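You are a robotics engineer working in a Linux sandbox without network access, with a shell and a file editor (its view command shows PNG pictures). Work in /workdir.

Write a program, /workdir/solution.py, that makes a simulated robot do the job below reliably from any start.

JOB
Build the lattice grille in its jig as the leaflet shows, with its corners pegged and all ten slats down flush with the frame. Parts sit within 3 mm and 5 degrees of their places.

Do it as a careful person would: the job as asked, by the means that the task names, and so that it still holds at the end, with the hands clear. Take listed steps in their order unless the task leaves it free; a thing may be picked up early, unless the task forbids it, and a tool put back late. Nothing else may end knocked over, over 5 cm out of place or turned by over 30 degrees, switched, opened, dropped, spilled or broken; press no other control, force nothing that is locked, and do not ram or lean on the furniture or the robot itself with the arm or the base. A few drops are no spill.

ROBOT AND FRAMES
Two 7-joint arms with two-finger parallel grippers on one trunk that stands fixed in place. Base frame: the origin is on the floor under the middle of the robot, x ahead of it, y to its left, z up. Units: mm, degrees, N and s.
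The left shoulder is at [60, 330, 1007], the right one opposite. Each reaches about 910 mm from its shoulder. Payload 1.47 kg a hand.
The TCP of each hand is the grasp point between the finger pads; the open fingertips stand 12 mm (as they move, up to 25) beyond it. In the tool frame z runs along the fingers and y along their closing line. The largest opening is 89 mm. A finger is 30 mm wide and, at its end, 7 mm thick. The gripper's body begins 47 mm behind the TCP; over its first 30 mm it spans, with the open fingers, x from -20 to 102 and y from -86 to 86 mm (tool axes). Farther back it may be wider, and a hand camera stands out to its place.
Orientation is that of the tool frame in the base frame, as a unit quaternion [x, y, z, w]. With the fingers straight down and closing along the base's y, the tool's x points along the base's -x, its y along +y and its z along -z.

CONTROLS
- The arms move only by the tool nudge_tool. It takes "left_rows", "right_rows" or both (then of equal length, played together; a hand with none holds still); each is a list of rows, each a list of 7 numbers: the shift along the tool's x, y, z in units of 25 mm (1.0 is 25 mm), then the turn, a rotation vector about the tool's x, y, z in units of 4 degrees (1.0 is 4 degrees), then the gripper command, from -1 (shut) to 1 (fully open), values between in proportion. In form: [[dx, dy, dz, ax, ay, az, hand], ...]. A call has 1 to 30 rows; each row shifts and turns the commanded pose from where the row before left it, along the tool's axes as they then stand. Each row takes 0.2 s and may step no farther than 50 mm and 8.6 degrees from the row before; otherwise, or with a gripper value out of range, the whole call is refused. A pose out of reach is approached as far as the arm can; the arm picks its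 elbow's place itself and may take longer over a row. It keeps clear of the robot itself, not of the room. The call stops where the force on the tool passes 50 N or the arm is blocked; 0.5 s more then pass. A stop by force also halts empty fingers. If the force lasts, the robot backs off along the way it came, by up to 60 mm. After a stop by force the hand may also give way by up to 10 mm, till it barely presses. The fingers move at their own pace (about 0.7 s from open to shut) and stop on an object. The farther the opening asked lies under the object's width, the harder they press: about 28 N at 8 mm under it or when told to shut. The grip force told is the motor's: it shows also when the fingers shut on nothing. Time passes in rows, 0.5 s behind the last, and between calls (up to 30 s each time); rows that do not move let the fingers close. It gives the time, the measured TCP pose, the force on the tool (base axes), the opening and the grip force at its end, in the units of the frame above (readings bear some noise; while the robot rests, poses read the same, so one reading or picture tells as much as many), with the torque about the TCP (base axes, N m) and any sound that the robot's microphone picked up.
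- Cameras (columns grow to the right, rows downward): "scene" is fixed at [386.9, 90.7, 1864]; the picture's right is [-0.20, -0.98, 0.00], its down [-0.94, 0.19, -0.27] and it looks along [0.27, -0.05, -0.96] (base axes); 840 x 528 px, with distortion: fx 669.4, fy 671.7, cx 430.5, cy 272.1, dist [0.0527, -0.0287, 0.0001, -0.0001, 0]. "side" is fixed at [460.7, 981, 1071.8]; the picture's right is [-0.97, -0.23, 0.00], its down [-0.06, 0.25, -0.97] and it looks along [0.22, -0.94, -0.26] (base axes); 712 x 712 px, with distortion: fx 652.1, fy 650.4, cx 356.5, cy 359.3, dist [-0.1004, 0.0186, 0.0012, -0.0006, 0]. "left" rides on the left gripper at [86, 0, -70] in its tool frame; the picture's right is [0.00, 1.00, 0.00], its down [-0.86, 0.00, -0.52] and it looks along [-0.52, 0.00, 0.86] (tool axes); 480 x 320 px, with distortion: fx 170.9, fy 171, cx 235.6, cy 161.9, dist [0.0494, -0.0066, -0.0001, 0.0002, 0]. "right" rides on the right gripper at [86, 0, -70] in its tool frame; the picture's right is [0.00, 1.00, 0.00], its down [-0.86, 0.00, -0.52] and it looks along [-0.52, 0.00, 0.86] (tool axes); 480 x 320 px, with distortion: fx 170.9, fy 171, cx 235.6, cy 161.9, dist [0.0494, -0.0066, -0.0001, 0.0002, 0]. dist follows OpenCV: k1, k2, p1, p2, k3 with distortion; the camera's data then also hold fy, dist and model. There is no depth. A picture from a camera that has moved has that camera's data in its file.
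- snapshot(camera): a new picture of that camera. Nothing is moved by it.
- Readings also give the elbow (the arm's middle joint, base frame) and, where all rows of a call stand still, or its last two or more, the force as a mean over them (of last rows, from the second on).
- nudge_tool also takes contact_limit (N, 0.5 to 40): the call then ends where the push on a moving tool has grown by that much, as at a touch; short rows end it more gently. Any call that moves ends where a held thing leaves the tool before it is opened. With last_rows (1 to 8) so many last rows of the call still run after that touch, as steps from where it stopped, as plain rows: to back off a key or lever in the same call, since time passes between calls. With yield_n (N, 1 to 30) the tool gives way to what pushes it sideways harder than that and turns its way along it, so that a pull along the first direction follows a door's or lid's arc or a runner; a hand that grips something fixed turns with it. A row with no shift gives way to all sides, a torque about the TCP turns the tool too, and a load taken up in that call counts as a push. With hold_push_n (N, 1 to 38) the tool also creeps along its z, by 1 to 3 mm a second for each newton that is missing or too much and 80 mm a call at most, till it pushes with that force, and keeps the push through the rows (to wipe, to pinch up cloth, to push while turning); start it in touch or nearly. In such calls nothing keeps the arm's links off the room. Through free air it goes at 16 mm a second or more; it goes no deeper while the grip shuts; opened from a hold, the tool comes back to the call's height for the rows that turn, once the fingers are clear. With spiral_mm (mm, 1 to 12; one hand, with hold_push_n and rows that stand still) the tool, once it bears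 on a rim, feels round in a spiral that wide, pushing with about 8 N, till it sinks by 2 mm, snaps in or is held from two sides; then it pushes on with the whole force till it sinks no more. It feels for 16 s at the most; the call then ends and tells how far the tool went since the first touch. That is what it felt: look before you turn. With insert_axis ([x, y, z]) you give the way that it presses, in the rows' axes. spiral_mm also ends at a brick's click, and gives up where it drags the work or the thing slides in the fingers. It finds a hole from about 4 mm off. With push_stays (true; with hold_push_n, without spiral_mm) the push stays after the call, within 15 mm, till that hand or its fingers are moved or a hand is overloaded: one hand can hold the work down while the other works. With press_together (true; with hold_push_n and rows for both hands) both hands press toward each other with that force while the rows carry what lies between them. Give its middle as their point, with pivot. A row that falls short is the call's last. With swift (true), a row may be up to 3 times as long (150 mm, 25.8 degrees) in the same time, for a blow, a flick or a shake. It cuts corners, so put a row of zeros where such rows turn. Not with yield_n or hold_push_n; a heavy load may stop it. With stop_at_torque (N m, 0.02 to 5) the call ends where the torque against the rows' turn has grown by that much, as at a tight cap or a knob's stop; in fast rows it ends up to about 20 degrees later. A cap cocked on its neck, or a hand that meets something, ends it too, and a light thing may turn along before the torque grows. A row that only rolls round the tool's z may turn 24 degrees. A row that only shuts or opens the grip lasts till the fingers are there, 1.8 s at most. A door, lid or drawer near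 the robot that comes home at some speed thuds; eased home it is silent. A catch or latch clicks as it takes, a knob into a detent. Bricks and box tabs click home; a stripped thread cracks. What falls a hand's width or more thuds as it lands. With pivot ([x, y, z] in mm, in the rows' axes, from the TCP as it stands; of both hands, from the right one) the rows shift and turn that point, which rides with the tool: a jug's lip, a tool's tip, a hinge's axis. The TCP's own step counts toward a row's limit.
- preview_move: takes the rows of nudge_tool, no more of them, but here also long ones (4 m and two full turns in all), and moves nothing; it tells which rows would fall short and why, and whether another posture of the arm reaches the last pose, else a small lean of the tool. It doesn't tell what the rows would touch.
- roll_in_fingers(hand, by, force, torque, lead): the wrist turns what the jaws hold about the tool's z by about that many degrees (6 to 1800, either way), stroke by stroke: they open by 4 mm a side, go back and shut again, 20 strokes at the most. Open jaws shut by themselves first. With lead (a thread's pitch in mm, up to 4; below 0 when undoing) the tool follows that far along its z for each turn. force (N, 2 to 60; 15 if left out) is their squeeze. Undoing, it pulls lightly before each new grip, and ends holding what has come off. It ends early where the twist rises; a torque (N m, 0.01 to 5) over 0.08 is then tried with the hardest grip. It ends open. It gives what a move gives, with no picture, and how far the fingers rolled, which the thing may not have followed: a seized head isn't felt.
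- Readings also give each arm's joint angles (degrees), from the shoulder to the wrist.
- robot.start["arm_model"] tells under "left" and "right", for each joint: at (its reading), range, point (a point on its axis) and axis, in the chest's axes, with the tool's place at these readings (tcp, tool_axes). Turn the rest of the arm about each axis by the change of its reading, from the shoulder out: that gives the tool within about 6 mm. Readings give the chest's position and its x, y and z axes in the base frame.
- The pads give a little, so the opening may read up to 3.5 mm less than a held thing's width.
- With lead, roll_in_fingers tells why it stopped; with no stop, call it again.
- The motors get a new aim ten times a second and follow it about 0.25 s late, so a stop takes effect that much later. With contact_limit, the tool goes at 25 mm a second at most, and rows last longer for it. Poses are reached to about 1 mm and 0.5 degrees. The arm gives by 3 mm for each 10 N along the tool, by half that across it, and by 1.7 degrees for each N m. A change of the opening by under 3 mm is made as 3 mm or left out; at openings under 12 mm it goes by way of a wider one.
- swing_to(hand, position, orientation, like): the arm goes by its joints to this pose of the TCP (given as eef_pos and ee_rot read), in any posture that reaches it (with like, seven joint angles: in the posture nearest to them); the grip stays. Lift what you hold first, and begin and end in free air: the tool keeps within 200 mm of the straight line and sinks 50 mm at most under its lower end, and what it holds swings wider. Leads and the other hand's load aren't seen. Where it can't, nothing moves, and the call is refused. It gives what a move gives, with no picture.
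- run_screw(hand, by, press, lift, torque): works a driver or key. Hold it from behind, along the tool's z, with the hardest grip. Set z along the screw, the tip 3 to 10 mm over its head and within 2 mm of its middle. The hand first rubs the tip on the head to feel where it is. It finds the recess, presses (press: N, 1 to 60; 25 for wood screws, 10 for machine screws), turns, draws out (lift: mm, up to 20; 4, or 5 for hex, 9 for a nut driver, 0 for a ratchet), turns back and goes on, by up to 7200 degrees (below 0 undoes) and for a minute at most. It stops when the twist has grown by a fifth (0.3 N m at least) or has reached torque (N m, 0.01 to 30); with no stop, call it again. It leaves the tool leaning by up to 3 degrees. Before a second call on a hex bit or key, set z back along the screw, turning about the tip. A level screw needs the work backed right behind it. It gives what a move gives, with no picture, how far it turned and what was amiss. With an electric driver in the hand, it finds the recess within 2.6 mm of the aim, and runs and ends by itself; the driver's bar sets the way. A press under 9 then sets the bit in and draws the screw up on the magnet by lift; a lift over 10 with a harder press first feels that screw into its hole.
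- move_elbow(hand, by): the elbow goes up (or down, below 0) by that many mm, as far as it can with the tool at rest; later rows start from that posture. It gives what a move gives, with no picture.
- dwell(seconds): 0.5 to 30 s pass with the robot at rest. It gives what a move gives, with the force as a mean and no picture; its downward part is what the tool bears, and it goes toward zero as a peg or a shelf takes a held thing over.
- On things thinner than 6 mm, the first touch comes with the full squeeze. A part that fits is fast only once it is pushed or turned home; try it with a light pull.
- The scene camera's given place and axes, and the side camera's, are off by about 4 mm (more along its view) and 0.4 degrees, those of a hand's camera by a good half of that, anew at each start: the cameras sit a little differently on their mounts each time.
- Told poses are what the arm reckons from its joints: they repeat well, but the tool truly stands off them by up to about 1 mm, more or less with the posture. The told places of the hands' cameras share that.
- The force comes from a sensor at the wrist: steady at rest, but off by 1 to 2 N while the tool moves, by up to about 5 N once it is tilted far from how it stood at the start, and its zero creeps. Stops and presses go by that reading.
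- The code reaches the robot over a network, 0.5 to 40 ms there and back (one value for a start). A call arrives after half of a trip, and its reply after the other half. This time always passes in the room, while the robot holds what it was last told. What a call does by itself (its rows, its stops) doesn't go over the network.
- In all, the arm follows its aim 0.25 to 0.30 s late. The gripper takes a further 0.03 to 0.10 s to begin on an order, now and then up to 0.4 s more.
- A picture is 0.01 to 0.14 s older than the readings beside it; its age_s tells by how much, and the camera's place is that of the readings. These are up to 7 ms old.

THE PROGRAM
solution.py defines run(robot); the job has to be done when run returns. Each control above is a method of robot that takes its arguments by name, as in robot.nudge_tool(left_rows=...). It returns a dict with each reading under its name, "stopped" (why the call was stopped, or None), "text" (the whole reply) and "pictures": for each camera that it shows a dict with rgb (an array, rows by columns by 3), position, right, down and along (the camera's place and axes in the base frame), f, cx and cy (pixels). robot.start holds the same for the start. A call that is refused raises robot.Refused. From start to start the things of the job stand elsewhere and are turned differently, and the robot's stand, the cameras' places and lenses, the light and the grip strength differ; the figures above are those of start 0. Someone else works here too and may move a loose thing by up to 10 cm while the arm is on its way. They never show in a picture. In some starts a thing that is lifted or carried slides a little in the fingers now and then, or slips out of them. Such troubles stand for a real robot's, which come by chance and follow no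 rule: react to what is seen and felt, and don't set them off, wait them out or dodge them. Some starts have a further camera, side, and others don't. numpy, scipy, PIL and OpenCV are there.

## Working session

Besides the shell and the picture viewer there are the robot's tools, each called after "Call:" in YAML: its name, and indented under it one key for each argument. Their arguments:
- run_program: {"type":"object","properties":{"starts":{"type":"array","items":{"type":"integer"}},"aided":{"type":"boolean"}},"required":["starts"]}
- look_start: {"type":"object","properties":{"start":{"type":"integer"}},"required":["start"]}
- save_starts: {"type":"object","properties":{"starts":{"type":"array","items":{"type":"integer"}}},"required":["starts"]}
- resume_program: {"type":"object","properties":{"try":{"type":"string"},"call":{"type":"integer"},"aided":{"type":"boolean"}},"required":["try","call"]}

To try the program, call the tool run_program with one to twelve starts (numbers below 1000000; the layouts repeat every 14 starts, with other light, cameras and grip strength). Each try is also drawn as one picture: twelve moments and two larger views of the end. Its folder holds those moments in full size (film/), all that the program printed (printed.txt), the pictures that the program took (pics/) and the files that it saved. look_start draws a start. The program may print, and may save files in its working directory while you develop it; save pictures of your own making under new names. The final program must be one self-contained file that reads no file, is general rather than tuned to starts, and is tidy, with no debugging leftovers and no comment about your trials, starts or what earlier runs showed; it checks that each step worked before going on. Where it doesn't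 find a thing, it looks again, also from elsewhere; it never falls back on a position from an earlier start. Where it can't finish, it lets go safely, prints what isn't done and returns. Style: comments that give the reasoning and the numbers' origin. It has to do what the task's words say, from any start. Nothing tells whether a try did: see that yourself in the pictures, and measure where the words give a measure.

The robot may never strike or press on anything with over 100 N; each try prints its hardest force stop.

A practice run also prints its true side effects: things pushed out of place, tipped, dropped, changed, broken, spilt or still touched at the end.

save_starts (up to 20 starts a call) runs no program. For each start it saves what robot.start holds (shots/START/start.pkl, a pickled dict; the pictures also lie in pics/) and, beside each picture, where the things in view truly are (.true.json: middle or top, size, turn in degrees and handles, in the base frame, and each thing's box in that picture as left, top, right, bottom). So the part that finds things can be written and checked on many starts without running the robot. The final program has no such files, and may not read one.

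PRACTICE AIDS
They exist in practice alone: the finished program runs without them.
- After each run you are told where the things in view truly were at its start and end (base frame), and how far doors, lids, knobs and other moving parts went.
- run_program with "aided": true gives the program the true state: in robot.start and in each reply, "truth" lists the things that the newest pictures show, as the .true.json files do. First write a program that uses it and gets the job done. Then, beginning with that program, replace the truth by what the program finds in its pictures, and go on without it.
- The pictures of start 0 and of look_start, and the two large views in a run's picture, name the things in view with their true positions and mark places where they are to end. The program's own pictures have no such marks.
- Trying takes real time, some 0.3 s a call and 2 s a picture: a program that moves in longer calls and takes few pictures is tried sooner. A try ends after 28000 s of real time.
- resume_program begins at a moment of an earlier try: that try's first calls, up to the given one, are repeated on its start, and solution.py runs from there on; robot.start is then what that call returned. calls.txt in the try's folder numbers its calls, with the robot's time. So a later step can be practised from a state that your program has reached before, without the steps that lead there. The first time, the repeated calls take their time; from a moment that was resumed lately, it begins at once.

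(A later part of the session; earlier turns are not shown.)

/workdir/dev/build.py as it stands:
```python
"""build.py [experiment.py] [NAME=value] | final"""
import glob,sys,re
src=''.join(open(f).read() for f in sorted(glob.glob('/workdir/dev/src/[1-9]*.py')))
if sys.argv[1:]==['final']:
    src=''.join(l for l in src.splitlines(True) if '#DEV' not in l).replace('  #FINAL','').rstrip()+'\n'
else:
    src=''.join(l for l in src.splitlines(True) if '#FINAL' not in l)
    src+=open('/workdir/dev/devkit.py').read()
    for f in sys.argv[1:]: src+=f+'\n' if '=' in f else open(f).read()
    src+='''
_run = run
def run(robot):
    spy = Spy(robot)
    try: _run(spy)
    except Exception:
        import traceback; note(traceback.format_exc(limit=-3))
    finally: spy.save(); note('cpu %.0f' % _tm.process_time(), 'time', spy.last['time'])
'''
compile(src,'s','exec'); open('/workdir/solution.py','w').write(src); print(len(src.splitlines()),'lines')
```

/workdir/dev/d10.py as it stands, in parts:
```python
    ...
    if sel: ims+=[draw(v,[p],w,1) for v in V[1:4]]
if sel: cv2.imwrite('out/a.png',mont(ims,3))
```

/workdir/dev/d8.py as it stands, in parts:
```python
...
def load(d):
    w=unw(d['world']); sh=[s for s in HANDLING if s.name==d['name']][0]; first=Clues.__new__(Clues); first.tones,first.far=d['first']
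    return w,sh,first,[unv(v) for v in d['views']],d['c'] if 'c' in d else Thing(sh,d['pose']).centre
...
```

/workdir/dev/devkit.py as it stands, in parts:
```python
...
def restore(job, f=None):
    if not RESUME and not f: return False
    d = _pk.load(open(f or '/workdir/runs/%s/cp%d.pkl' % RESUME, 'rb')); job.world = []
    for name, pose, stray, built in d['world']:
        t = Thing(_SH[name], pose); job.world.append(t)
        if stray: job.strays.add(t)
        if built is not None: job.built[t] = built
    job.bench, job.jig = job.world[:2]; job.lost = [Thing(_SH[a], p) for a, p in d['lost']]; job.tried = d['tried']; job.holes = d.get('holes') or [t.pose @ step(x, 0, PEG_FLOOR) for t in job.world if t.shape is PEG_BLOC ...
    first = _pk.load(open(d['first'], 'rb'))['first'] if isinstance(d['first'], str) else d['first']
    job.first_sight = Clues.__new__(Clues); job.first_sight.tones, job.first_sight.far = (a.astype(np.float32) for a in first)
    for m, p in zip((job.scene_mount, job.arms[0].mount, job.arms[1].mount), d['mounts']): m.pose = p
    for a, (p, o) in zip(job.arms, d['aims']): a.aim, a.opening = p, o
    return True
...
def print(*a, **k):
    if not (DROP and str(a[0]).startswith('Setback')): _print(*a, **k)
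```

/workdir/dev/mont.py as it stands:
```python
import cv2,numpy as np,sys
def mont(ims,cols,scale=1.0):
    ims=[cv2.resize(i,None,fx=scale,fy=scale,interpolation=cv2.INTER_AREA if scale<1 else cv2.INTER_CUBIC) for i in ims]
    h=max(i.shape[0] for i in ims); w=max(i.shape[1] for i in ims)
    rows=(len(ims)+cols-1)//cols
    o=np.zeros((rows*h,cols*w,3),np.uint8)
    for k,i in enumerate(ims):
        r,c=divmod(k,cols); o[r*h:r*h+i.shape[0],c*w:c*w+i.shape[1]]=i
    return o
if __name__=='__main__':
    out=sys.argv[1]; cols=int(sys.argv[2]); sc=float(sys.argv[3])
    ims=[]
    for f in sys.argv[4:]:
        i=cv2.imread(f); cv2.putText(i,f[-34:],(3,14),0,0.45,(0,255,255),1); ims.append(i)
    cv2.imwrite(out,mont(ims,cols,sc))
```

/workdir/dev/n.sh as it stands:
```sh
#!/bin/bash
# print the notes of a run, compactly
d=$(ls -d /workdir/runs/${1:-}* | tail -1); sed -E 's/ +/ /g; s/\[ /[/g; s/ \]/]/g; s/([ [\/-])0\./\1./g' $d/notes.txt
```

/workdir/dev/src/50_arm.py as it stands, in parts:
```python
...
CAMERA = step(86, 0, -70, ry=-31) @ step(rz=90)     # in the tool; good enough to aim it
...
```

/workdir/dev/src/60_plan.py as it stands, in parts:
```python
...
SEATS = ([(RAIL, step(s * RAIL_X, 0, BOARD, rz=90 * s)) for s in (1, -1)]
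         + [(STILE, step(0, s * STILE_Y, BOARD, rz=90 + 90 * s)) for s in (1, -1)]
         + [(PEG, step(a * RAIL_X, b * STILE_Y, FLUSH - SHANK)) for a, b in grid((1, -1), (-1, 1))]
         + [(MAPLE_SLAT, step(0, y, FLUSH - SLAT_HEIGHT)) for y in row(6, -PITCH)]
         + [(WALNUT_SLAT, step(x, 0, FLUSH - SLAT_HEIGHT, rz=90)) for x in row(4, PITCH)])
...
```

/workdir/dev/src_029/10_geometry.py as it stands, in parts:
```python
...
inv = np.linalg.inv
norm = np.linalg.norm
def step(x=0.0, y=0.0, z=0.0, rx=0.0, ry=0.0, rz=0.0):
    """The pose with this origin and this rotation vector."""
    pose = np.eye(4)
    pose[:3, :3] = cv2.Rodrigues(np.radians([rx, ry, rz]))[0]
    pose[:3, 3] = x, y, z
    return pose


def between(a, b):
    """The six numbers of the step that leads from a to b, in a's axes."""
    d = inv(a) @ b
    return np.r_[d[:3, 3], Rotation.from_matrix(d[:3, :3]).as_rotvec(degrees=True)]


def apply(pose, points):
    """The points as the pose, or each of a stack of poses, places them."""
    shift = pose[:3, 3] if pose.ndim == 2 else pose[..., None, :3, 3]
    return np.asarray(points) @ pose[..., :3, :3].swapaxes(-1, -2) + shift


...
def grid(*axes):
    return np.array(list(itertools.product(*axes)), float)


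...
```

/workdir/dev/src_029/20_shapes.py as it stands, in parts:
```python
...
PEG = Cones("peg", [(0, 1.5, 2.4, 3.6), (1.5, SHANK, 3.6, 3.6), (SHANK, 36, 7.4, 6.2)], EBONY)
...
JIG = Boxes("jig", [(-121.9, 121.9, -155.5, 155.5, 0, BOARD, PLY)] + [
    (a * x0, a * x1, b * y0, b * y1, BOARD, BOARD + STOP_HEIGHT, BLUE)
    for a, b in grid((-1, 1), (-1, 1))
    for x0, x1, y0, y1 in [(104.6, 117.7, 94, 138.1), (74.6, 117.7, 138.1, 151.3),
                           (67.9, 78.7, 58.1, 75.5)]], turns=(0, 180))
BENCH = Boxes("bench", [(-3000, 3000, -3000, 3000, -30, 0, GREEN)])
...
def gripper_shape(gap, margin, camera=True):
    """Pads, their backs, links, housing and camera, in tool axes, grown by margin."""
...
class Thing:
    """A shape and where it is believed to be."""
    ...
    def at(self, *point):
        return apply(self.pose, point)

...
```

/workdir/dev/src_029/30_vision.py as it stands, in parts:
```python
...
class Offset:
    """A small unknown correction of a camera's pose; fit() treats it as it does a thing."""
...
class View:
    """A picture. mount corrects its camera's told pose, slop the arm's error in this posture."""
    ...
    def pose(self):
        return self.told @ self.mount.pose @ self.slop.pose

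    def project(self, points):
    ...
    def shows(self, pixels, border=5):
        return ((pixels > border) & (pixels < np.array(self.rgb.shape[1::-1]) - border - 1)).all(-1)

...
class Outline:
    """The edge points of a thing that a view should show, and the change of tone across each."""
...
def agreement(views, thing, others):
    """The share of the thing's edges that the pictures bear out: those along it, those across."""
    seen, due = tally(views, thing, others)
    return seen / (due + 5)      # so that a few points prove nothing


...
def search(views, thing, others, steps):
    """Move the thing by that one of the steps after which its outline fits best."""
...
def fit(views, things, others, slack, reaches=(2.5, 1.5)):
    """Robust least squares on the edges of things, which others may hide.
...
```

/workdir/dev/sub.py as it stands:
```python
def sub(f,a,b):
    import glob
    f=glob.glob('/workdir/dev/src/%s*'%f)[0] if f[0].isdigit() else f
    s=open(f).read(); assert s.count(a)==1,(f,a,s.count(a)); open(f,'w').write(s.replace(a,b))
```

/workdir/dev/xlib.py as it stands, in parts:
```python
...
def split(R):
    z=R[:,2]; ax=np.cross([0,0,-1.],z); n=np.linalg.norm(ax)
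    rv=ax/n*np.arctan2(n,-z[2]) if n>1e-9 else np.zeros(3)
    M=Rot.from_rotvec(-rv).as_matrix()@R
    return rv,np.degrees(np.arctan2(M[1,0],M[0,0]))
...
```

```bash
cd /workdir/dev; cat > pegs.py <<'E'
"""pegs.py RUNGLOB: heights of the four pegs over their seats, from a run's last pictures"""
from lib import *
tiles=[]
for d in sorted(glob.glob('/workdir/runs/'+sys.argv[1])):
    jig=Thing(JIG,step(734.8,19.8,740)); parts=[Thing(k,jig.pose@s) for k,s in SEATS]; world=[Thing(BENCH,step(z=740)),jig]+parts
    views=[]
    for f in sorted(glob.glob(d+'/pics/*t.json'),key=lambda f:int(os.path.basename(f).split('_')[0]))[-36:]:
        p=json.load(open(f)); p['rgb']=cv2.imread(f[:-4]+'png')[...,::-1]; v=View(p,Offset())
        v.screens=[Thing(gripper_shape(g,2,False),v.told@inv(CAMERA)) for g in (10,60)]; views.append(v)
    out=[]
    for peg in [p for p in parts if p.shape is PEG]:
        c=peg.at(0,0,27)
        def score(v):
            w=v.pose[:3,3]-c
            return norm(w[:2])/norm(w)**2*bool(v.shows(v.project(c),22))*(apply(inv(v.pose),c)[2]>30)
        best=[]
        for v in sorted(views,key=score)[::-1][:14:2]:
            if not score(v): continue
            fit([v],[jig]+parts[:4],world,{v.slop:[3,3,3,.4,.4,.4]},(7,4,2.5,1.5))
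            q=Thing(PEG,peg.pose); rest=[t for t in world if t is not peg]
            search([v],q,rest,grid([0],[0],np.arange(-2,14,.5),[0],[0],[0]))
            best.append((agreement([v],q,rest).mean()*score(v)*len(Outline(v,q,rest))**.5,between(peg.pose,q.pose)[2],v))
        _,z,v=max(best,key=lambda b:b[0]); out.append(z)
        x,y=v.project(c).round().astype(int); t=cv2.resize(v.rgb[y-21:y+21,x-21:x+21,::-1].astype(np.uint8),(120,120),interpolation=cv2.INTER_CUBIC)
        t=(255*(t/255)**.7).astype(np.uint8); cv2.putText(t,d.split('start')[-1],(2,12),0,.4,(0,255,255)); tiles.append(t)
    print(d.split('/')[-1],'far',np.array(out[:2]),'near',np.array(out[2:]))
cv2.imwrite('out/a.png',mont([t for i,t in enumerate(tiles) if i%4<2],8))
E
timeout 560 python pegs.py '029_*'
```

```text
029_start50 far [0. 1.] near [0. 0.]
029_start51 far [-0.5  0. ] near [0. 0.]
029_start52 far [2.  2.5] near [0. 0.]
029_start53 far [0.  2.5] near [0.  0.5]
029_start54 far [2. 0.] near [0.5 0. ]
029_start55 far [2. 0.] near [0.5 0. ]
029_start56 far [0. 5.] near [0.  0.5]
029_start57 far [1.5 4.5] near [0. 0.]
029_start58 far [1.5 1.5] near [0. 0.]
029_start59 far [0. 0.] near [0.  0.5]
```

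View /workdir/dev/out/a.png

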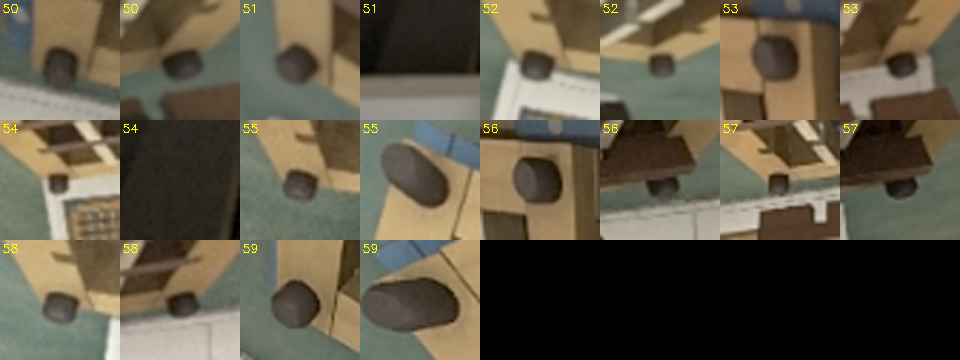

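```bash
cd /workdir/dev; python - <<'E'
from sub import sub
f='pegs.py'
sub(f,"[-36:]","[-75:]")
sub(f,"return norm(w[:2])/norm(w)**2*bool","return norm(w[:2])/norm(w)**3*(v.project(c)[1]<170)*bool")
sub(f,"[::-1][:14:2]","[::-1][:10:2]")
sub(f,"_,z,v=max(best,key=lambda b:b[0]); out.append(z)","_,z,v=max(best,key=lambda b:b[0]); out.append(np.median([b[1] for b in best]))")
E
timeout 560 python pegs.py '029_*'
```

```text
029_start50 far [1. 1.] near [0.  0.5]
029_start51 far [0. 0.] near [0. 0.]
029_start52 far [1. 0.] near [0.  0.5]
029_start53 far [ 0.  -0.5] near [0.  0.5]
029_start54 far [7.5 6. ] near [0.   0.75]
029_start55 far [0.5 0. ] near [0.5 0.5]
029_start56 far [ 1.  -0.5] near [0.  0.5]
029_start57 far [1. 0.] near [0. 1.]
029_start58 far [0.5 0. ] near [0. 1.]
029_start59 far [1. 0.] near [0.  0.5]
```

View /workdir/dev/out/a.png

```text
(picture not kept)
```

```bash
cd /workdir/dev; sed -i 's/\[-75:\]/[-int(sys.argv[2]) if sys.argv[2:] else -75:]/' pegs.py; timeout 300 python pegs.py '029_start54' 125; ./n.sh 029_start54 | grep -A12 "seat peg" | grep placed | cut -c1-50; python build.py final; awk 'length>100' ../solution.py | head; sed -n 88,345p ../solution.py
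```

```text
029_start54 far [ 1.  -0.5] near [0.   0.75]
[235] placed [.11 .78 .79 .11 .18 .] #53 24/.96/.1
[266] placed [-.3 .21 .41 . . .] #59 26/1.00/.26 #
[297] placed [-.23 -.48 .41 -.18 -.38 -.] #65 22/1
[328] placed [-.44 .08 .31 -.07 -.15 -.] #71 20/.9
1950 lines

# ---------------------------------------------------------------------------
# The things: sizes were measured by fitting these models to close pictures
# ---------------------------------------------------------------------------

BENCH_Z = 740.0       # the bench top; the jig's fit corrects it
BENCH_FRONT = 530.0   # its front edge is at most this far ahead
LEAFLET = 930.0       # and the leaflet's foot at least this far
PITCH = 33.4          # from slat to slat, both ways
BAR_WIDTH, BAR_HEIGHT, LAP = 24.0, 28.0, 14.0
SLAT_WIDTH, SLAT_HEIGHT = 8.0, 24.0
NOTCH = 8.8           # so a slat has 0.4 mm of play to each side
RAIL_X, STILE_Y = 91.4, 125.0   # the frame's centre lines in the jig
BOARD, STOP_HEIGHT = 8.8, 9.4
RACK_PITCH, RACK_FLOOR = 38.0, 6.0
PEG_PITCH, PEG_FLOOR, SHANK, SHANK_WIDTH = 46.0, 3.0, 24.0, 7.2

# Colours of upward faces under middling light; only their ratios are used.
(GREEN, OAK, SHADED_OAK, PLY, BLUE, MAPLE, WALNUT, RACK_WOOD, PINE, EBONY, HOLE) = range(11)
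COLOURS = np.array([(74, 86, 68), (158, 125, 74), (100, 78, 45), (128, 104, 65), (72, 93, 103),
                    (190, 178, 140), (86, 68, 51), (103, 85, 57), (183, 161, 105), (74, 68, 58),
                    (50, 36, 22)], np.float32)
SIDE_SHADE = 0.55     # upright faces get about half the light
CIRCLE = np.array([step(rz=angle)[:3, 0] for angle in row(24, 15)])


class Boxes:
    """A shape made of boxes (x0, x1, y0, y1, z0, z1, colour) and bored holes.

    Its origin is the middle of its underside; x runs along its length.
    """

    def __init__(self, name, boxes, holes=(), turns=(0,)):
        self.name, self.holes, self.turns = name, holes, turns
        self.boxes = boxes = np.array(boxes, float)
        self.low, self.high = np.sort(boxes[:, :6].reshape(-1, 3, 2)).transpose(2, 0, 1)
        self.colours = boxes[:, 6].astype(int)
        self.bounds = np.array([self.low.min(0), self.high.max(0)])
        self.size = self.bounds[1] - self.bounds[0]
        self.outline = None

    def contains(self, points, margin=0.0):
        points = points[:, None]
        return ((points > self.low - margin) & (points < self.high + margin)).all(2).any(1)

    def edges(self, eye):
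        """Points every 2.5 mm on the outer edges, and the edges' directions."""
        if self.outline is None:
            cuts = [np.unique(np.r_[self.low[:, a], self.high[:, a]].round(3)) for a in range(3)]
            points, directions = [], []
            for a in range(3):
                spots = np.concatenate([(c + d) / 2 + row(int((d - c + 0.5) / 2.5), 2.5)
                                        for c, d in zip(cuts[a], cuts[a][1:])])
                trial = grid(*[spots if b == a else cuts[b] for b in range(3)])
                around = grid(*[[0] if b == a else [-0.02, 0.02] for b in range(3)])
                # On an outer edge just one of the four quarters around is solid.
                points.append(trial[sum(self.contains(trial + q) for q in around) == 1])
                directions.append(np.tile(np.eye(3)[a], (len(points[-1]), 1)))
            for *centre, radius in self.holes:
                points.append(centre + radius * CIRCLE)
                directions.append(np.cross([0, 0, 1], CIRCLE))
            self.outline = np.vstack(points), np.vstack(directions)
        return self.outline

    def hit(self, eye, rays):
        """Per ray: distance (inf for a miss), normal, colour and a number for the face."""
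        a, b = (self.low - eye) / rays[:, None], (self.high - eye) / rays[:, None]
        enter = np.minimum(a, b)
        far = enter.max(2)
        far[(far > np.maximum(a, b).min(2)) | (far < 0)] = np.inf
        each, box = np.arange(len(rays)), far.argmin(1)
        far, axis = far[each, box], enter[each, box].argmax(1)
        spot = eye + np.minimum(far, 1e4)[:, None] * rays
        colour, face = self.colours[box], 1000 * axis + spot[each, axis].round(1)
        for *centre, radius in self.holes:
            bored = (axis == 2) & (norm(spot - centre, axis=1) < radius)
            colour[bored], face[bored] = HOLE, 3000
        return far, -np.eye(3)[axis] * np.sign(rays), colour, face


class Cones:
    """A round shape made of cone frusta (z0, z1, radius at z0, radius at z1)."""

    def __init__(self, name, cones, colour):
        self.name, self.cones, self.colours = name, cones, [colour]
        self.turns = range(0, 360, 30)
        radius = np.max(np.array(cones)[:, 2:])
        self.bounds = np.array([(-radius, -radius, 0), (radius, radius, cones[-1][1])])
        self.size = self.bounds[1] - self.bounds[0]

    def contains(self, points, margin=0.0):
        out, z = norm(points[:, :2], axis=1) - margin, points[:, 2]
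        return np.any([(z > z0 - margin) & (z < z1 + margin) & (out < max(r0, r1))
                       for z0, z1, r0, r1 in self.cones], axis=0)

    def edges(self, eye):
        """Points on the rims and on the flanks' outline as seen from eye."""
        points, directions = [], []
        for z0, z1, r0, r1 in self.cones:
            for z, r in (z0, r0), (z1, r1):
                points.extend(r * CIRCLE + [0, 0, z])
                directions.extend(np.cross([0, 0, 1], CIRCLE))
            slope = (r1 - r0) / (z1 - z0)
            graze = (r0 + slope * (eye[2] - z0)) / max(norm(eye[:2]), 1e-6)
            if abs(graze) < 1:
                for z, side in grid(np.arange(z0 + 1, z1, 1.5), (-1, 1)):
                    a = np.arctan2(eye[1], eye[0]) + side * np.arccos(graze)
                    r = r0 + slope * (z - z0)
                    points.append((r * np.cos(a), r * np.sin(a), z))
                    directions.append((slope * np.cos(a), slope * np.sin(a), 1))
        return np.array(points), np.array(directions)

    def hit(self, eye, rays):
        """As Boxes.hit."""
        fars, normals = [], []
        for z0, z1, r0, r1 in self.cones:
            for z, r, sign in (z0, r0, -1), (z1, r1, 1):
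                far = (z - eye[2]) / rays[:, 2]
                met = norm(eye[:2] + far[:, None] * rays[:, :2], axis=1) < r
                fars.append(np.where(met, far, np.inf))
                normals.append(np.tile([0.0, 0.0, sign], (len(rays), 1)))
            slope = (r1 - r0) / (z1 - z0)
            r, growth = r0 + slope * (eye[2] - z0), slope * rays[:, 2]
            a = dot(rays[:, :2], rays[:, :2]) - growth ** 2
            b = rays[:, :2] @ eye[:2] - r * growth
            root = b * b - a * (eye[:2] @ eye[:2] - r * r)
            far = (-b - np.sqrt(abs(root))) / a
            spot = eye + far[:, None] * rays
            fars.append(np.where((root > 0) & (spot[:, 2] > z0) & (spot[:, 2] < z1), far, np.inf))
            normals.append(unit(spot * [1, 1, 0]))
        each, face = np.arange(len(rays)), np.argmin(fars, axis=0)
        return (np.array(fars)[face, each], np.array(normals)[face, each],
                np.full(len(rays), self.colours[0]), face)


def teeth(half_length, notches, width=NOTCH):
    """The stretches (from, to) that a row of notches leaves standing."""
    flanks = (row(notches, PITCH)[:, None] + [-width / 2, width / 2]).ravel()
    return np.r_[-half_length, flanks, half_length].reshape(-1, 2)


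def frame_bar(name, hole_x, notches, lap_z):
    """A rail or stile: notches on its +y side, a bored half lap at each end."""
    w, shoulder, floor = BAR_WIDTH / 2, hole_x - 12.45, BAR_HEIGHT - SLAT_HEIGHT
    boxes = [(-shoulder, shoulder, 4, 4, floor, BAR_HEIGHT, SHADED_OAK),    # the notches' backs
             (-shoulder, shoulder, 4, w, floor, floor, SHADED_OAK),         # and their floors
             (-shoulder, shoulder, -w, 4, 0, BAR_HEIGHT, OAK),
             (-shoulder, shoulder, 4, w, 0, floor, OAK)]
    boxes += [(a, b, 4, w, floor, BAR_HEIGHT, OAK) for a, b in teeth(shoulder, notches)]
    boxes += [(s * shoulder, s * (hole_x + w), -w, w, lap_z, lap_z + LAP, OAK) for s in (-1, 1)]
    holes = [(s * hole_x, 0, z, 4.1) for s in (-1, 1) for z in (lap_z, lap_z + LAP)]
    return Boxes(name, boxes, holes)


def slat(name, half_length, notches, width, comb_z, colour):
    """A slat, notched through the half of its height that begins at comb_z."""
    w, half = SLAT_WIDTH / 2, SLAT_HEIGHT / 2
    boxes = [(-half_length, half_length, -w, w, half - comb_z, SLAT_HEIGHT - comb_z, colour)]
    boxes += [(a, b, -w, w, comb_z, comb_z + half, colour)
              for a, b in teeth(half_length, notches, width)]
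    return Boxes(name, boxes, turns=(0, 180))


def loaded(rack, part, count):
    """A rack with its slats as one shape: the row is easier to find than any one of them."""
    slats = [part.boxes + [0, 0, y, y, RACK_FLOOR, RACK_FLOOR, 0] for y in row(count, RACK_PITCH)]
    return Boxes(rack.name, np.vstack([rack.boxes] + slats), turns=rack.turns)


RAIL = frame_bar("rail", STILE_Y, 6, 0)
STILE = frame_bar("stile", RAIL_X, 4, LAP)
MAPLE_SLAT = slat("maple slat", 86.8, 4, NOTCH, SLAT_HEIGHT / 2, MAPLE)
WALNUT_SLAT = slat("walnut slat", 120.3, 6, 9.0, 0, WALNUT)
PEG = Cones("peg", [(0, 1.5, 2.4, 3.6), (1.5, SHANK, 3.6, 3.6), (SHANK, 36, 7.4, 6.2)], EBONY)
PEG_BLOCK = Boxes("peg block", [(-88, 88, -17.1, 17.1, 0, 27, PINE)], turns=(0, 180))
MAPLE_RACK = Boxes("maple rack", [(-52, 52, -109, 109, 0, 13.6, RACK_WOOD)], turns=(0, 180))
WALNUT_RACK = Boxes("walnut rack", [(-62, 62, -71, 71, 0, 13.6, RACK_WOOD)], turns=(0, 180))
JIG = Boxes("jig", [(-121.9, 121.9, -155.5, 155.5, 0, BOARD, PLY)] + [
    (a * x0, a * x1, b * y0, b * y1, BOARD, BOARD + STOP_HEIGHT, BLUE)
    for a, b in grid((-1, 1), (-1, 1))
    for x0, x1, y0, y1 in [(104.6, 117.7, 94, 138.1), (74.6, 117.7, 138.1, 151.3),
                           (67.9, 78.7, 58.1, 75.5)]], turns=(0, 180))
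BENCH = Boxes("bench", [(-3000, 3000, -3000, 3000, -30, 0, GREEN)])


def finger_length(gap):
    """How far the tips stand beyond the TCP, from touching the bench at these openings."""
    return np.interp(gap, [0, 24, 40, 60, 89], [25.0, 25.4, 24.3, 21.3, 12.5])


@functools.cache
def gripper_shape(gap, margin, camera=True):
    """Pads, their backs, links, housing and camera, in tool axes, grown by margin."""
    tip, pad = finger_length(gap), gap / 2
    fingers = [(12, pad, pad + 7, tip - 3, tip),
               (15.5, pad, pad + 7, tip - 40, tip - 3),
               (8.5, pad, pad + 13.5, tip - 42, tip - 7.5),
               (15, pad, pad + 20, tip - 50, tip - 38),
               (15, min(pad, 12), pad + 32, -60, tip - 47),
               (9, pad, 54 + 0.36 * gap, -65, tip - 56)]
    boxes = [(-x, x, *sorted([s * y0, s * y1]), z0, z1)
             for x, y0, y1, z0, z1 in fingers for s in (-1, 1)]
    boxes += [(-22, 22, -54, 54, -70, -45), (-37, 33, -56, 56, -150, -62)]
    boxes += [(33, 102, -22, 22, -110, -47)] * camera
    return Boxes("gripper", [(*box + margin * np.tile([-1, 1], 3), HOLE) for box in boxes])


class Thing:
    """A shape and where it is believed to be."""

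    def __init__(self, shape, pose):
        self.shape, self.pose = shape, pose
        self.pivot = None     # while it is held: the frame between the pads, in its own

    def at(self, *point):
        return apply(self.pose, point)

    def corners(self):
        return apply(self.pose, grid(*self.shape.bounds.T))

    @property
    def centre(self):
        return self.at(*self.shape.bounds.mean(0))

    @property
    def axis(self):
        """The direction of its length."""
        return self.pose[:3, 2 if self.shape is PEG else 0]

    @property
    def length(self):
        return self.shape.size.max()

    def ends(self, beyond=0.0):
        return self.centre + np.outer(row(2, self.length + 2 * beyond), self.axis)

    @property
    def frame(self):
        """The axes in which it shifts and turns: the grip's, or else level ones along it."""
        if self.pivot is None:
            return step(*self.centre, rz=heading(self.axis))
        return self.pose @ self.pivot

    def touches(self, others, margin):
        """Whether it comes within margin of any of the others."""
        def enters(a, b):
            points = apply(inv(b.pose) @ a.pose, a.shape.edges(np.zeros(3))[0])
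            low, high = b.shape.bounds + [[-margin], [margin]]
            return b.shape.contains(points[((points > low) & (points < high)).all(1)], margin).any()

        return any(enters(self, other) or other.shape is not BENCH and enters(other, self)
                   for other in others)

    def free_run(self, way, most, others):
        """How far, up to most, it can shift in this direction before it meets any of the others."""
        for length in np.r_[0:most:4, most]:
            if Thing(self.shape, step(*length * way) @ self.pose).touches(others, -0.5):
                return length - 4
```

```bash
cd /workdir/dev; sed -n '1,12p;62,270p' src/30_vision.py | grep -v '#DEV'
```

```text
# ---------------------------------------------------------------------------
# Seeing: the models' edges are laid over a picture and drawn onto its edges
# ---------------------------------------------------------------------------

# Log colours are mixed into brightness, red against green and green against
# blue. Hue counts more, because the shading of a face is only roughly known.
TONE_MIX = np.array([[0.25, 0.3, 0.15], [1.6, -1.6, 0.0], [0.0, 1.0, -1.0]], np.float32)
DEEP_SHADOW = 0.55    # in tone: the board between the slats has 0.4 of its brightness
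BEVEL = 0.35          # mm; how much a walnut slat's broken edge takes off its lit top
EDGE_SIGMA = 0.6      # px; three times the scatter, as neighbours' errors are alike
FAR_AND_NEAR = 4, 2.5, 1.5    # px; how far the rounds of a usual fit seek for edges

    @property
    def pose(self):
        return self.told @ self.mount.pose @ self.slop.pose

    def project(self, points):
        local = apply(inv(self.pose), points)
        x, y = np.moveaxis(local[..., :2] / np.maximum(local[..., 2:], 1e-3), -1, 0)
        k1, k2, p1, p2, k3 = self.distortion
        r2 = np.minimum(x * x + y * y, 4)    # the polynomial holds only inside the picture
        k = 1 + r2 * (k1 + r2 * (k2 + r2 * k3))
        bent = np.stack([x * k + 2 * p1 * x * y + p2 * (r2 + 2 * x * x),
                         y * k + 2 * p2 * x * y + p1 * (r2 + 2 * y * y)], -1)
        return bent * self.matrix.diagonal()[:2] + self.matrix[:2, 2]

    def rays(self, pixels):
        flat = cv2.undistortPointsIter(pixels.reshape(-1, 1, 2), self.matrix, self.distortion,
                                       None, None, (cv2.TERM_CRITERIA_COUNT, 12, 0))[:, 0]
        return unit(np.c_[flat, np.ones(len(flat))]) @ self.pose[:3, :3].T

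    def shows(self, pixels, border=5):
        return ((pixels > border) & (pixels < np.array(self.rgb.shape[1::-1]) - border - 1)).all(-1)

    def flow(self, points, pose):
        """Pixels that points move per mm or degree of a step of pose: points x 6 x 2."""
        here, local = self.project(points), apply(inv(pose), points)
        return np.stack([self.project(apply(pose @ step(*small), local)) - here
                         for small in 0.01 * np.eye(6)], 1) / 0.01


def sample(image, pixels, how=cv2.INTER_LINEAR):
    spots = pixels.reshape(len(pixels), -1, 2).astype(np.float32)
    return cv2.remap(image, spots, None, how).reshape(*pixels.shape[:-1], -1)


class Outline:
    """The edge points of a thing that a view should show, and the change of tone across each."""

    def __init__(self, view, thing, others):
        self.view = view
        eye = view.pose[:3, 3]
        points, directions = thing.shape.edges(apply(inv(thing.pose), eye))
        points, directions = apply(thing.pose, points), directions @ thing.pose[:3, :3].T
        pixels = view.project(points)
        along = view.project(points + directions) - pixels
        depth = norm(points - eye, axis=1)
        # Edges seen nearly end on have no clear direction.
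        keep = view.shows(pixels) & (norm(along, axis=1) * depth > 0.35 * view.matrix[0, 0])
        points, pixels, along, depth = points[keep], pixels[keep], unit(along[keep]), depth[keep]
        lengthwise = abs(directions[keep] @ thing.axis) > 0.7
        across, change = along[:, ::-1] * [-1, 1], np.zeros((0, 3))
        keep = np.zeros(0, bool)
        if len(points):
            # Rays just beside the edge tell whether it is in sight; rays 2 px
            # off tell whether another edge lies near enough to blur into it.
            beside = pixels[:, None] + across[:, None] * np.array([[-2], [-0.05], [0.05], [2]])
            scene = [thing] + view.screens + [other for other in others if other is not thing]
            rays = view.rays(beside)
            far, who, face, up, colour = (a.reshape(-1, 4) for a in cast(scene, eye, rays))
            face = face + 1e4 * who
            shade = np.interp(up, [0.2, 0.8], [SIDE_SHADE, 1])
            tones = tone(COLOURS[colour] * shade[..., None])
            change = tones[:, 2] - tones[:, 1]
            # Floors and flanks may lie in deep shadow: count only on the
            # difference in brightness that is there either way.
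            floor = np.isin(colour, [GREEN, PLY, RACK_WOOD])
            dim = DEEP_SHADOW * (floor | (up < 0.5))
            change[:, 0] = np.clip(0, change[:, 0] - dim[:, 2], change[:, 0] + dim[:, 1])
            on_edge = abs(far[:, 1:3] - depth[:, None]) < 1.5
            own = who[:, 1:3] == 0
            if thing.shape is WALNUT_SLAT:
                # Its dark bevel doesn't show against a floor, so there it looks narrower.
                inward = -np.diff(1.0 * floor[:, 1:3]) * across
                pixels = pixels + inward * BEVEL * view.matrix[0, 0] / depth[:, None]
            if thing.shape is PEG:
                # It is so dark that nothing shows but its silhouette.
                face[who == 0], lost = 0, own.all(1)
            else:
                # Where a face stands on another thing, the edge is lost in shadow.
                lost = on_edge.all(1) & ~own.all(1) & (own & (up[:, 1:3] < 0.5)).any(1)
            # Behind a lifted part there may be the room or the leaflet, of any colour.
            ahead = eye[0] + far * rays[:, 0].reshape(-1, 4)
            unknown = (ahead < BENCH_FRONT) | (ahead > LEAFLET)
            lost |= (unknown & (far > depth[:, None] + 50)).any(1)
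            keep = ((on_edge & own).any(1) & (far[:, 1:3].min(1) > depth - 1.5) & ~lost
                    & (face[:, 0] == face[:, 1]) & (face[:, 2] == face[:, 3])
                    & ~((who > 0) & (who <= len(view.screens))).any(1)
                    & (norm(change, axis=1) > 0.12))
        self.points, self.pixels, self.change = points[keep], pixels[keep], change[keep]
        self.along, self.across, self.lengthwise = along[keep], across[keep], lengthwise[keep]

    def __len__(self):
        return len(self.points)

    def measure(self, reach):
        """Per point: how many pixels across the true edge lies, and whether one was found."""
        ticks = np.arange(-reach - 2, reach + 2.01, 0.25)
        spots = (self.pixels[:, None, None] + self.across[:, None, None] * ticks[:, None, None]
                 + self.along[:, None, None] * row(3, 1.0)[:, None])
        profile = sample(self.view.rgb, spots, cv2.INTER_CUBIC).mean(2)
        steep = norm(gaussian_filter1d(profile, 2.8, axis=1, order=1), axis=2)
        tones = tone(gaussian_filter1d(profile, 2.0, axis=1))
        seen = tones[:, 14:-2] - tones[:, 2:-14]      # over 1.5 px to each side
        share = dot(seen, self.change[:, None]) / dot(self.change, self.change)[:, None]
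        before, here, after = steep[:, 7:-9], steep[:, 8:-8], steep[:, 9:-7]
        ticks = ticks[8:-8]
        worth = ((here >= before) & (here > after) & (share > 0.25)) * np.minimum(share, 1)
        worth = worth * np.sqrt(here)
        each, best = np.arange(len(self)), (worth * np.exp(-(ticks / reach) ** 2)).argmax(1)
        peak = 0.125 * (before - after) / np.minimum(before - 2 * here + after, -1e-6)
        return ticks[best] + np.clip(peak[each, best], -0.2, 0.2), worth[each, best] > 0


def tally(views, thing, others):
    """How many edge points the pictures bear out, and of how many: along the thing, and across."""
    seen, due = np.zeros((2, 2))
    for outline in filter(len, (Outline(view, thing, others) for view in views)):
        miss, found = outline.measure(1.5)
        kinds = np.array([outline.lengthwise, ~outline.lengthwise])
        seen += (kinds & found & (abs(miss) < 1)).sum(1)
        due += kinds.sum(1)
    return seen, due


def agreement(views, thing, others):
    """The share of the thing's edges that the pictures bear out: those along it, those across."""
    seen, due = tally(views, thing, others)
    return seen / (due + 5)      # so that a few points prove nothing


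def better_turn(views, part, others):
    """The part's pose after a half turn, if its notches and laps then fit better; else None."""
    def evidence(pose):
        # A count and not a share, or notches that the model has out of sight would cost nothing.
        seen, due = tally(views, Thing(part.shape, pose),
                          [other for other in others if other is not part])
        return (2 * seen - due).sum() + 15 * (pose is part.pose)     # a wrong turn costs some 50

    middle = part.pose @ step(*part.shape.bounds.mean(0))
    axes = np.eye(3)[:3 if part.shape in BARS else 0 if part.shape is PEG else 1]
    poses = [part.pose] + [stepped(part.pose, middle, (0, 0, 0, *180 * axis)) for axis in axes]
    best = max(poses, key=evidence)
    return None if best is part.pose else best


def search(views, thing, others, steps):
    """Move the thing by that one of the steps after which its outline fits best."""
    # Among equals, the smallest step wins.
    score = -0.01 * norm(steps / (abs(steps).max(0) + 1e-9), axis=1)
    for view in views:
        outline = Outline(view, thing, others)
        if len(outline) < 8:
            continue
        # Edges along the thing are many and those across it few; both get the same say.
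        flow = view.flow(outline.points, thing.frame)
        crosswise = abs(dot(unit(flow[:, 0]), outline.across)) > 0.5
        some = np.concatenate([kind[::len(kind) // 90 + 1] for kind in
                               (np.flatnonzero(crosswise), np.flatnonzero(~crosswise))])
        spots = outline.pixels[some] + np.einsum("sk,pkc->spc", steps, flow[some], optimize=True)
        tones, side = tone(cv2.GaussianBlur(view.rgb, (0, 0), 0.8)), 1.5 * outline.across[some]
        change = outline.change[some].astype(np.float32)
        share = dot(sample(tones, spots + side) - sample(tones, spots - side), change)
        score += (np.clip(share / dot(change, change), -0.3, 0.8) * view.shows(spots)).mean(1)
    thing.pose = stepped(thing.pose, thing.frame, steps[score.argmax()])


def fit(views, things, others, slack, reaches=(2.5, 1.5)):
    """Robust least squares on the edges of things, which others may hide.

    slack maps each thing or camera offset that may change to how far its six
    numbers may be off (one sigma). Each round seeks edges within its reach.
    """
    free = list(slack)
    gone = np.zeros(6 * len(free))
    stiffness = np.maximum(np.concatenate([slack[item] for item in free]), 1e-3) ** -2.0
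    for reach in reaches:
        slopes, misses = [np.zeros((0, 6 * len(free)))], [np.zeros(0)]
        for view, thing in itertools.product(views, things):
            outline = Outline(view, thing, others)
            if len(outline):
                miss, found = outline.measure(reach)
                slope = np.zeros((len(outline), len(free), 6))
                for item, pose, sign in ((thing, thing.frame, 1), (view.mount, view.pose, -1),
                                         (view.slop, view.pose, -1)):
                    if item in slack:
                        slope[:, free.index(item)] = sign * dot(view.flow(outline.points, pose),
                                                                outline.across[:, None])
                slopes.append(slope[found].reshape(-1, 6 * len(free)))
                misses.append(miss[found])
        slope, miss = np.vstack(slopes), np.concatenate(misses)
        change = np.zeros(len(gone))
        for scale in reach, reach / 2, 0.75, 0.75:
            weight = (1 + ((miss - slope @ change) / scale) ** 2) ** -2 / EDGE_SIGMA ** 2
            change = np.linalg.solve((slope.T * weight) @ slope + np.diag(stiffness),
                                     (slope.T * weight) @ miss - stiffness * gone)
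        gone += change
        for item, small in zip(free, change.reshape(-1, 6)):
            item.pose = stepped(item.pose, item.frame, small)
```

```bash
cd /workdir/dev; grep -n "DEV\|note(\|VERBOSE\|AIMERR\|truth\|open(\|FINAL" ../solution.py; python -m pyflakes ../solution.py 2>&1 | head -5; cp ../solution.py final_a.py; python build.py
```

```text
python3.13: No module named pyflakes
2089 lines
```

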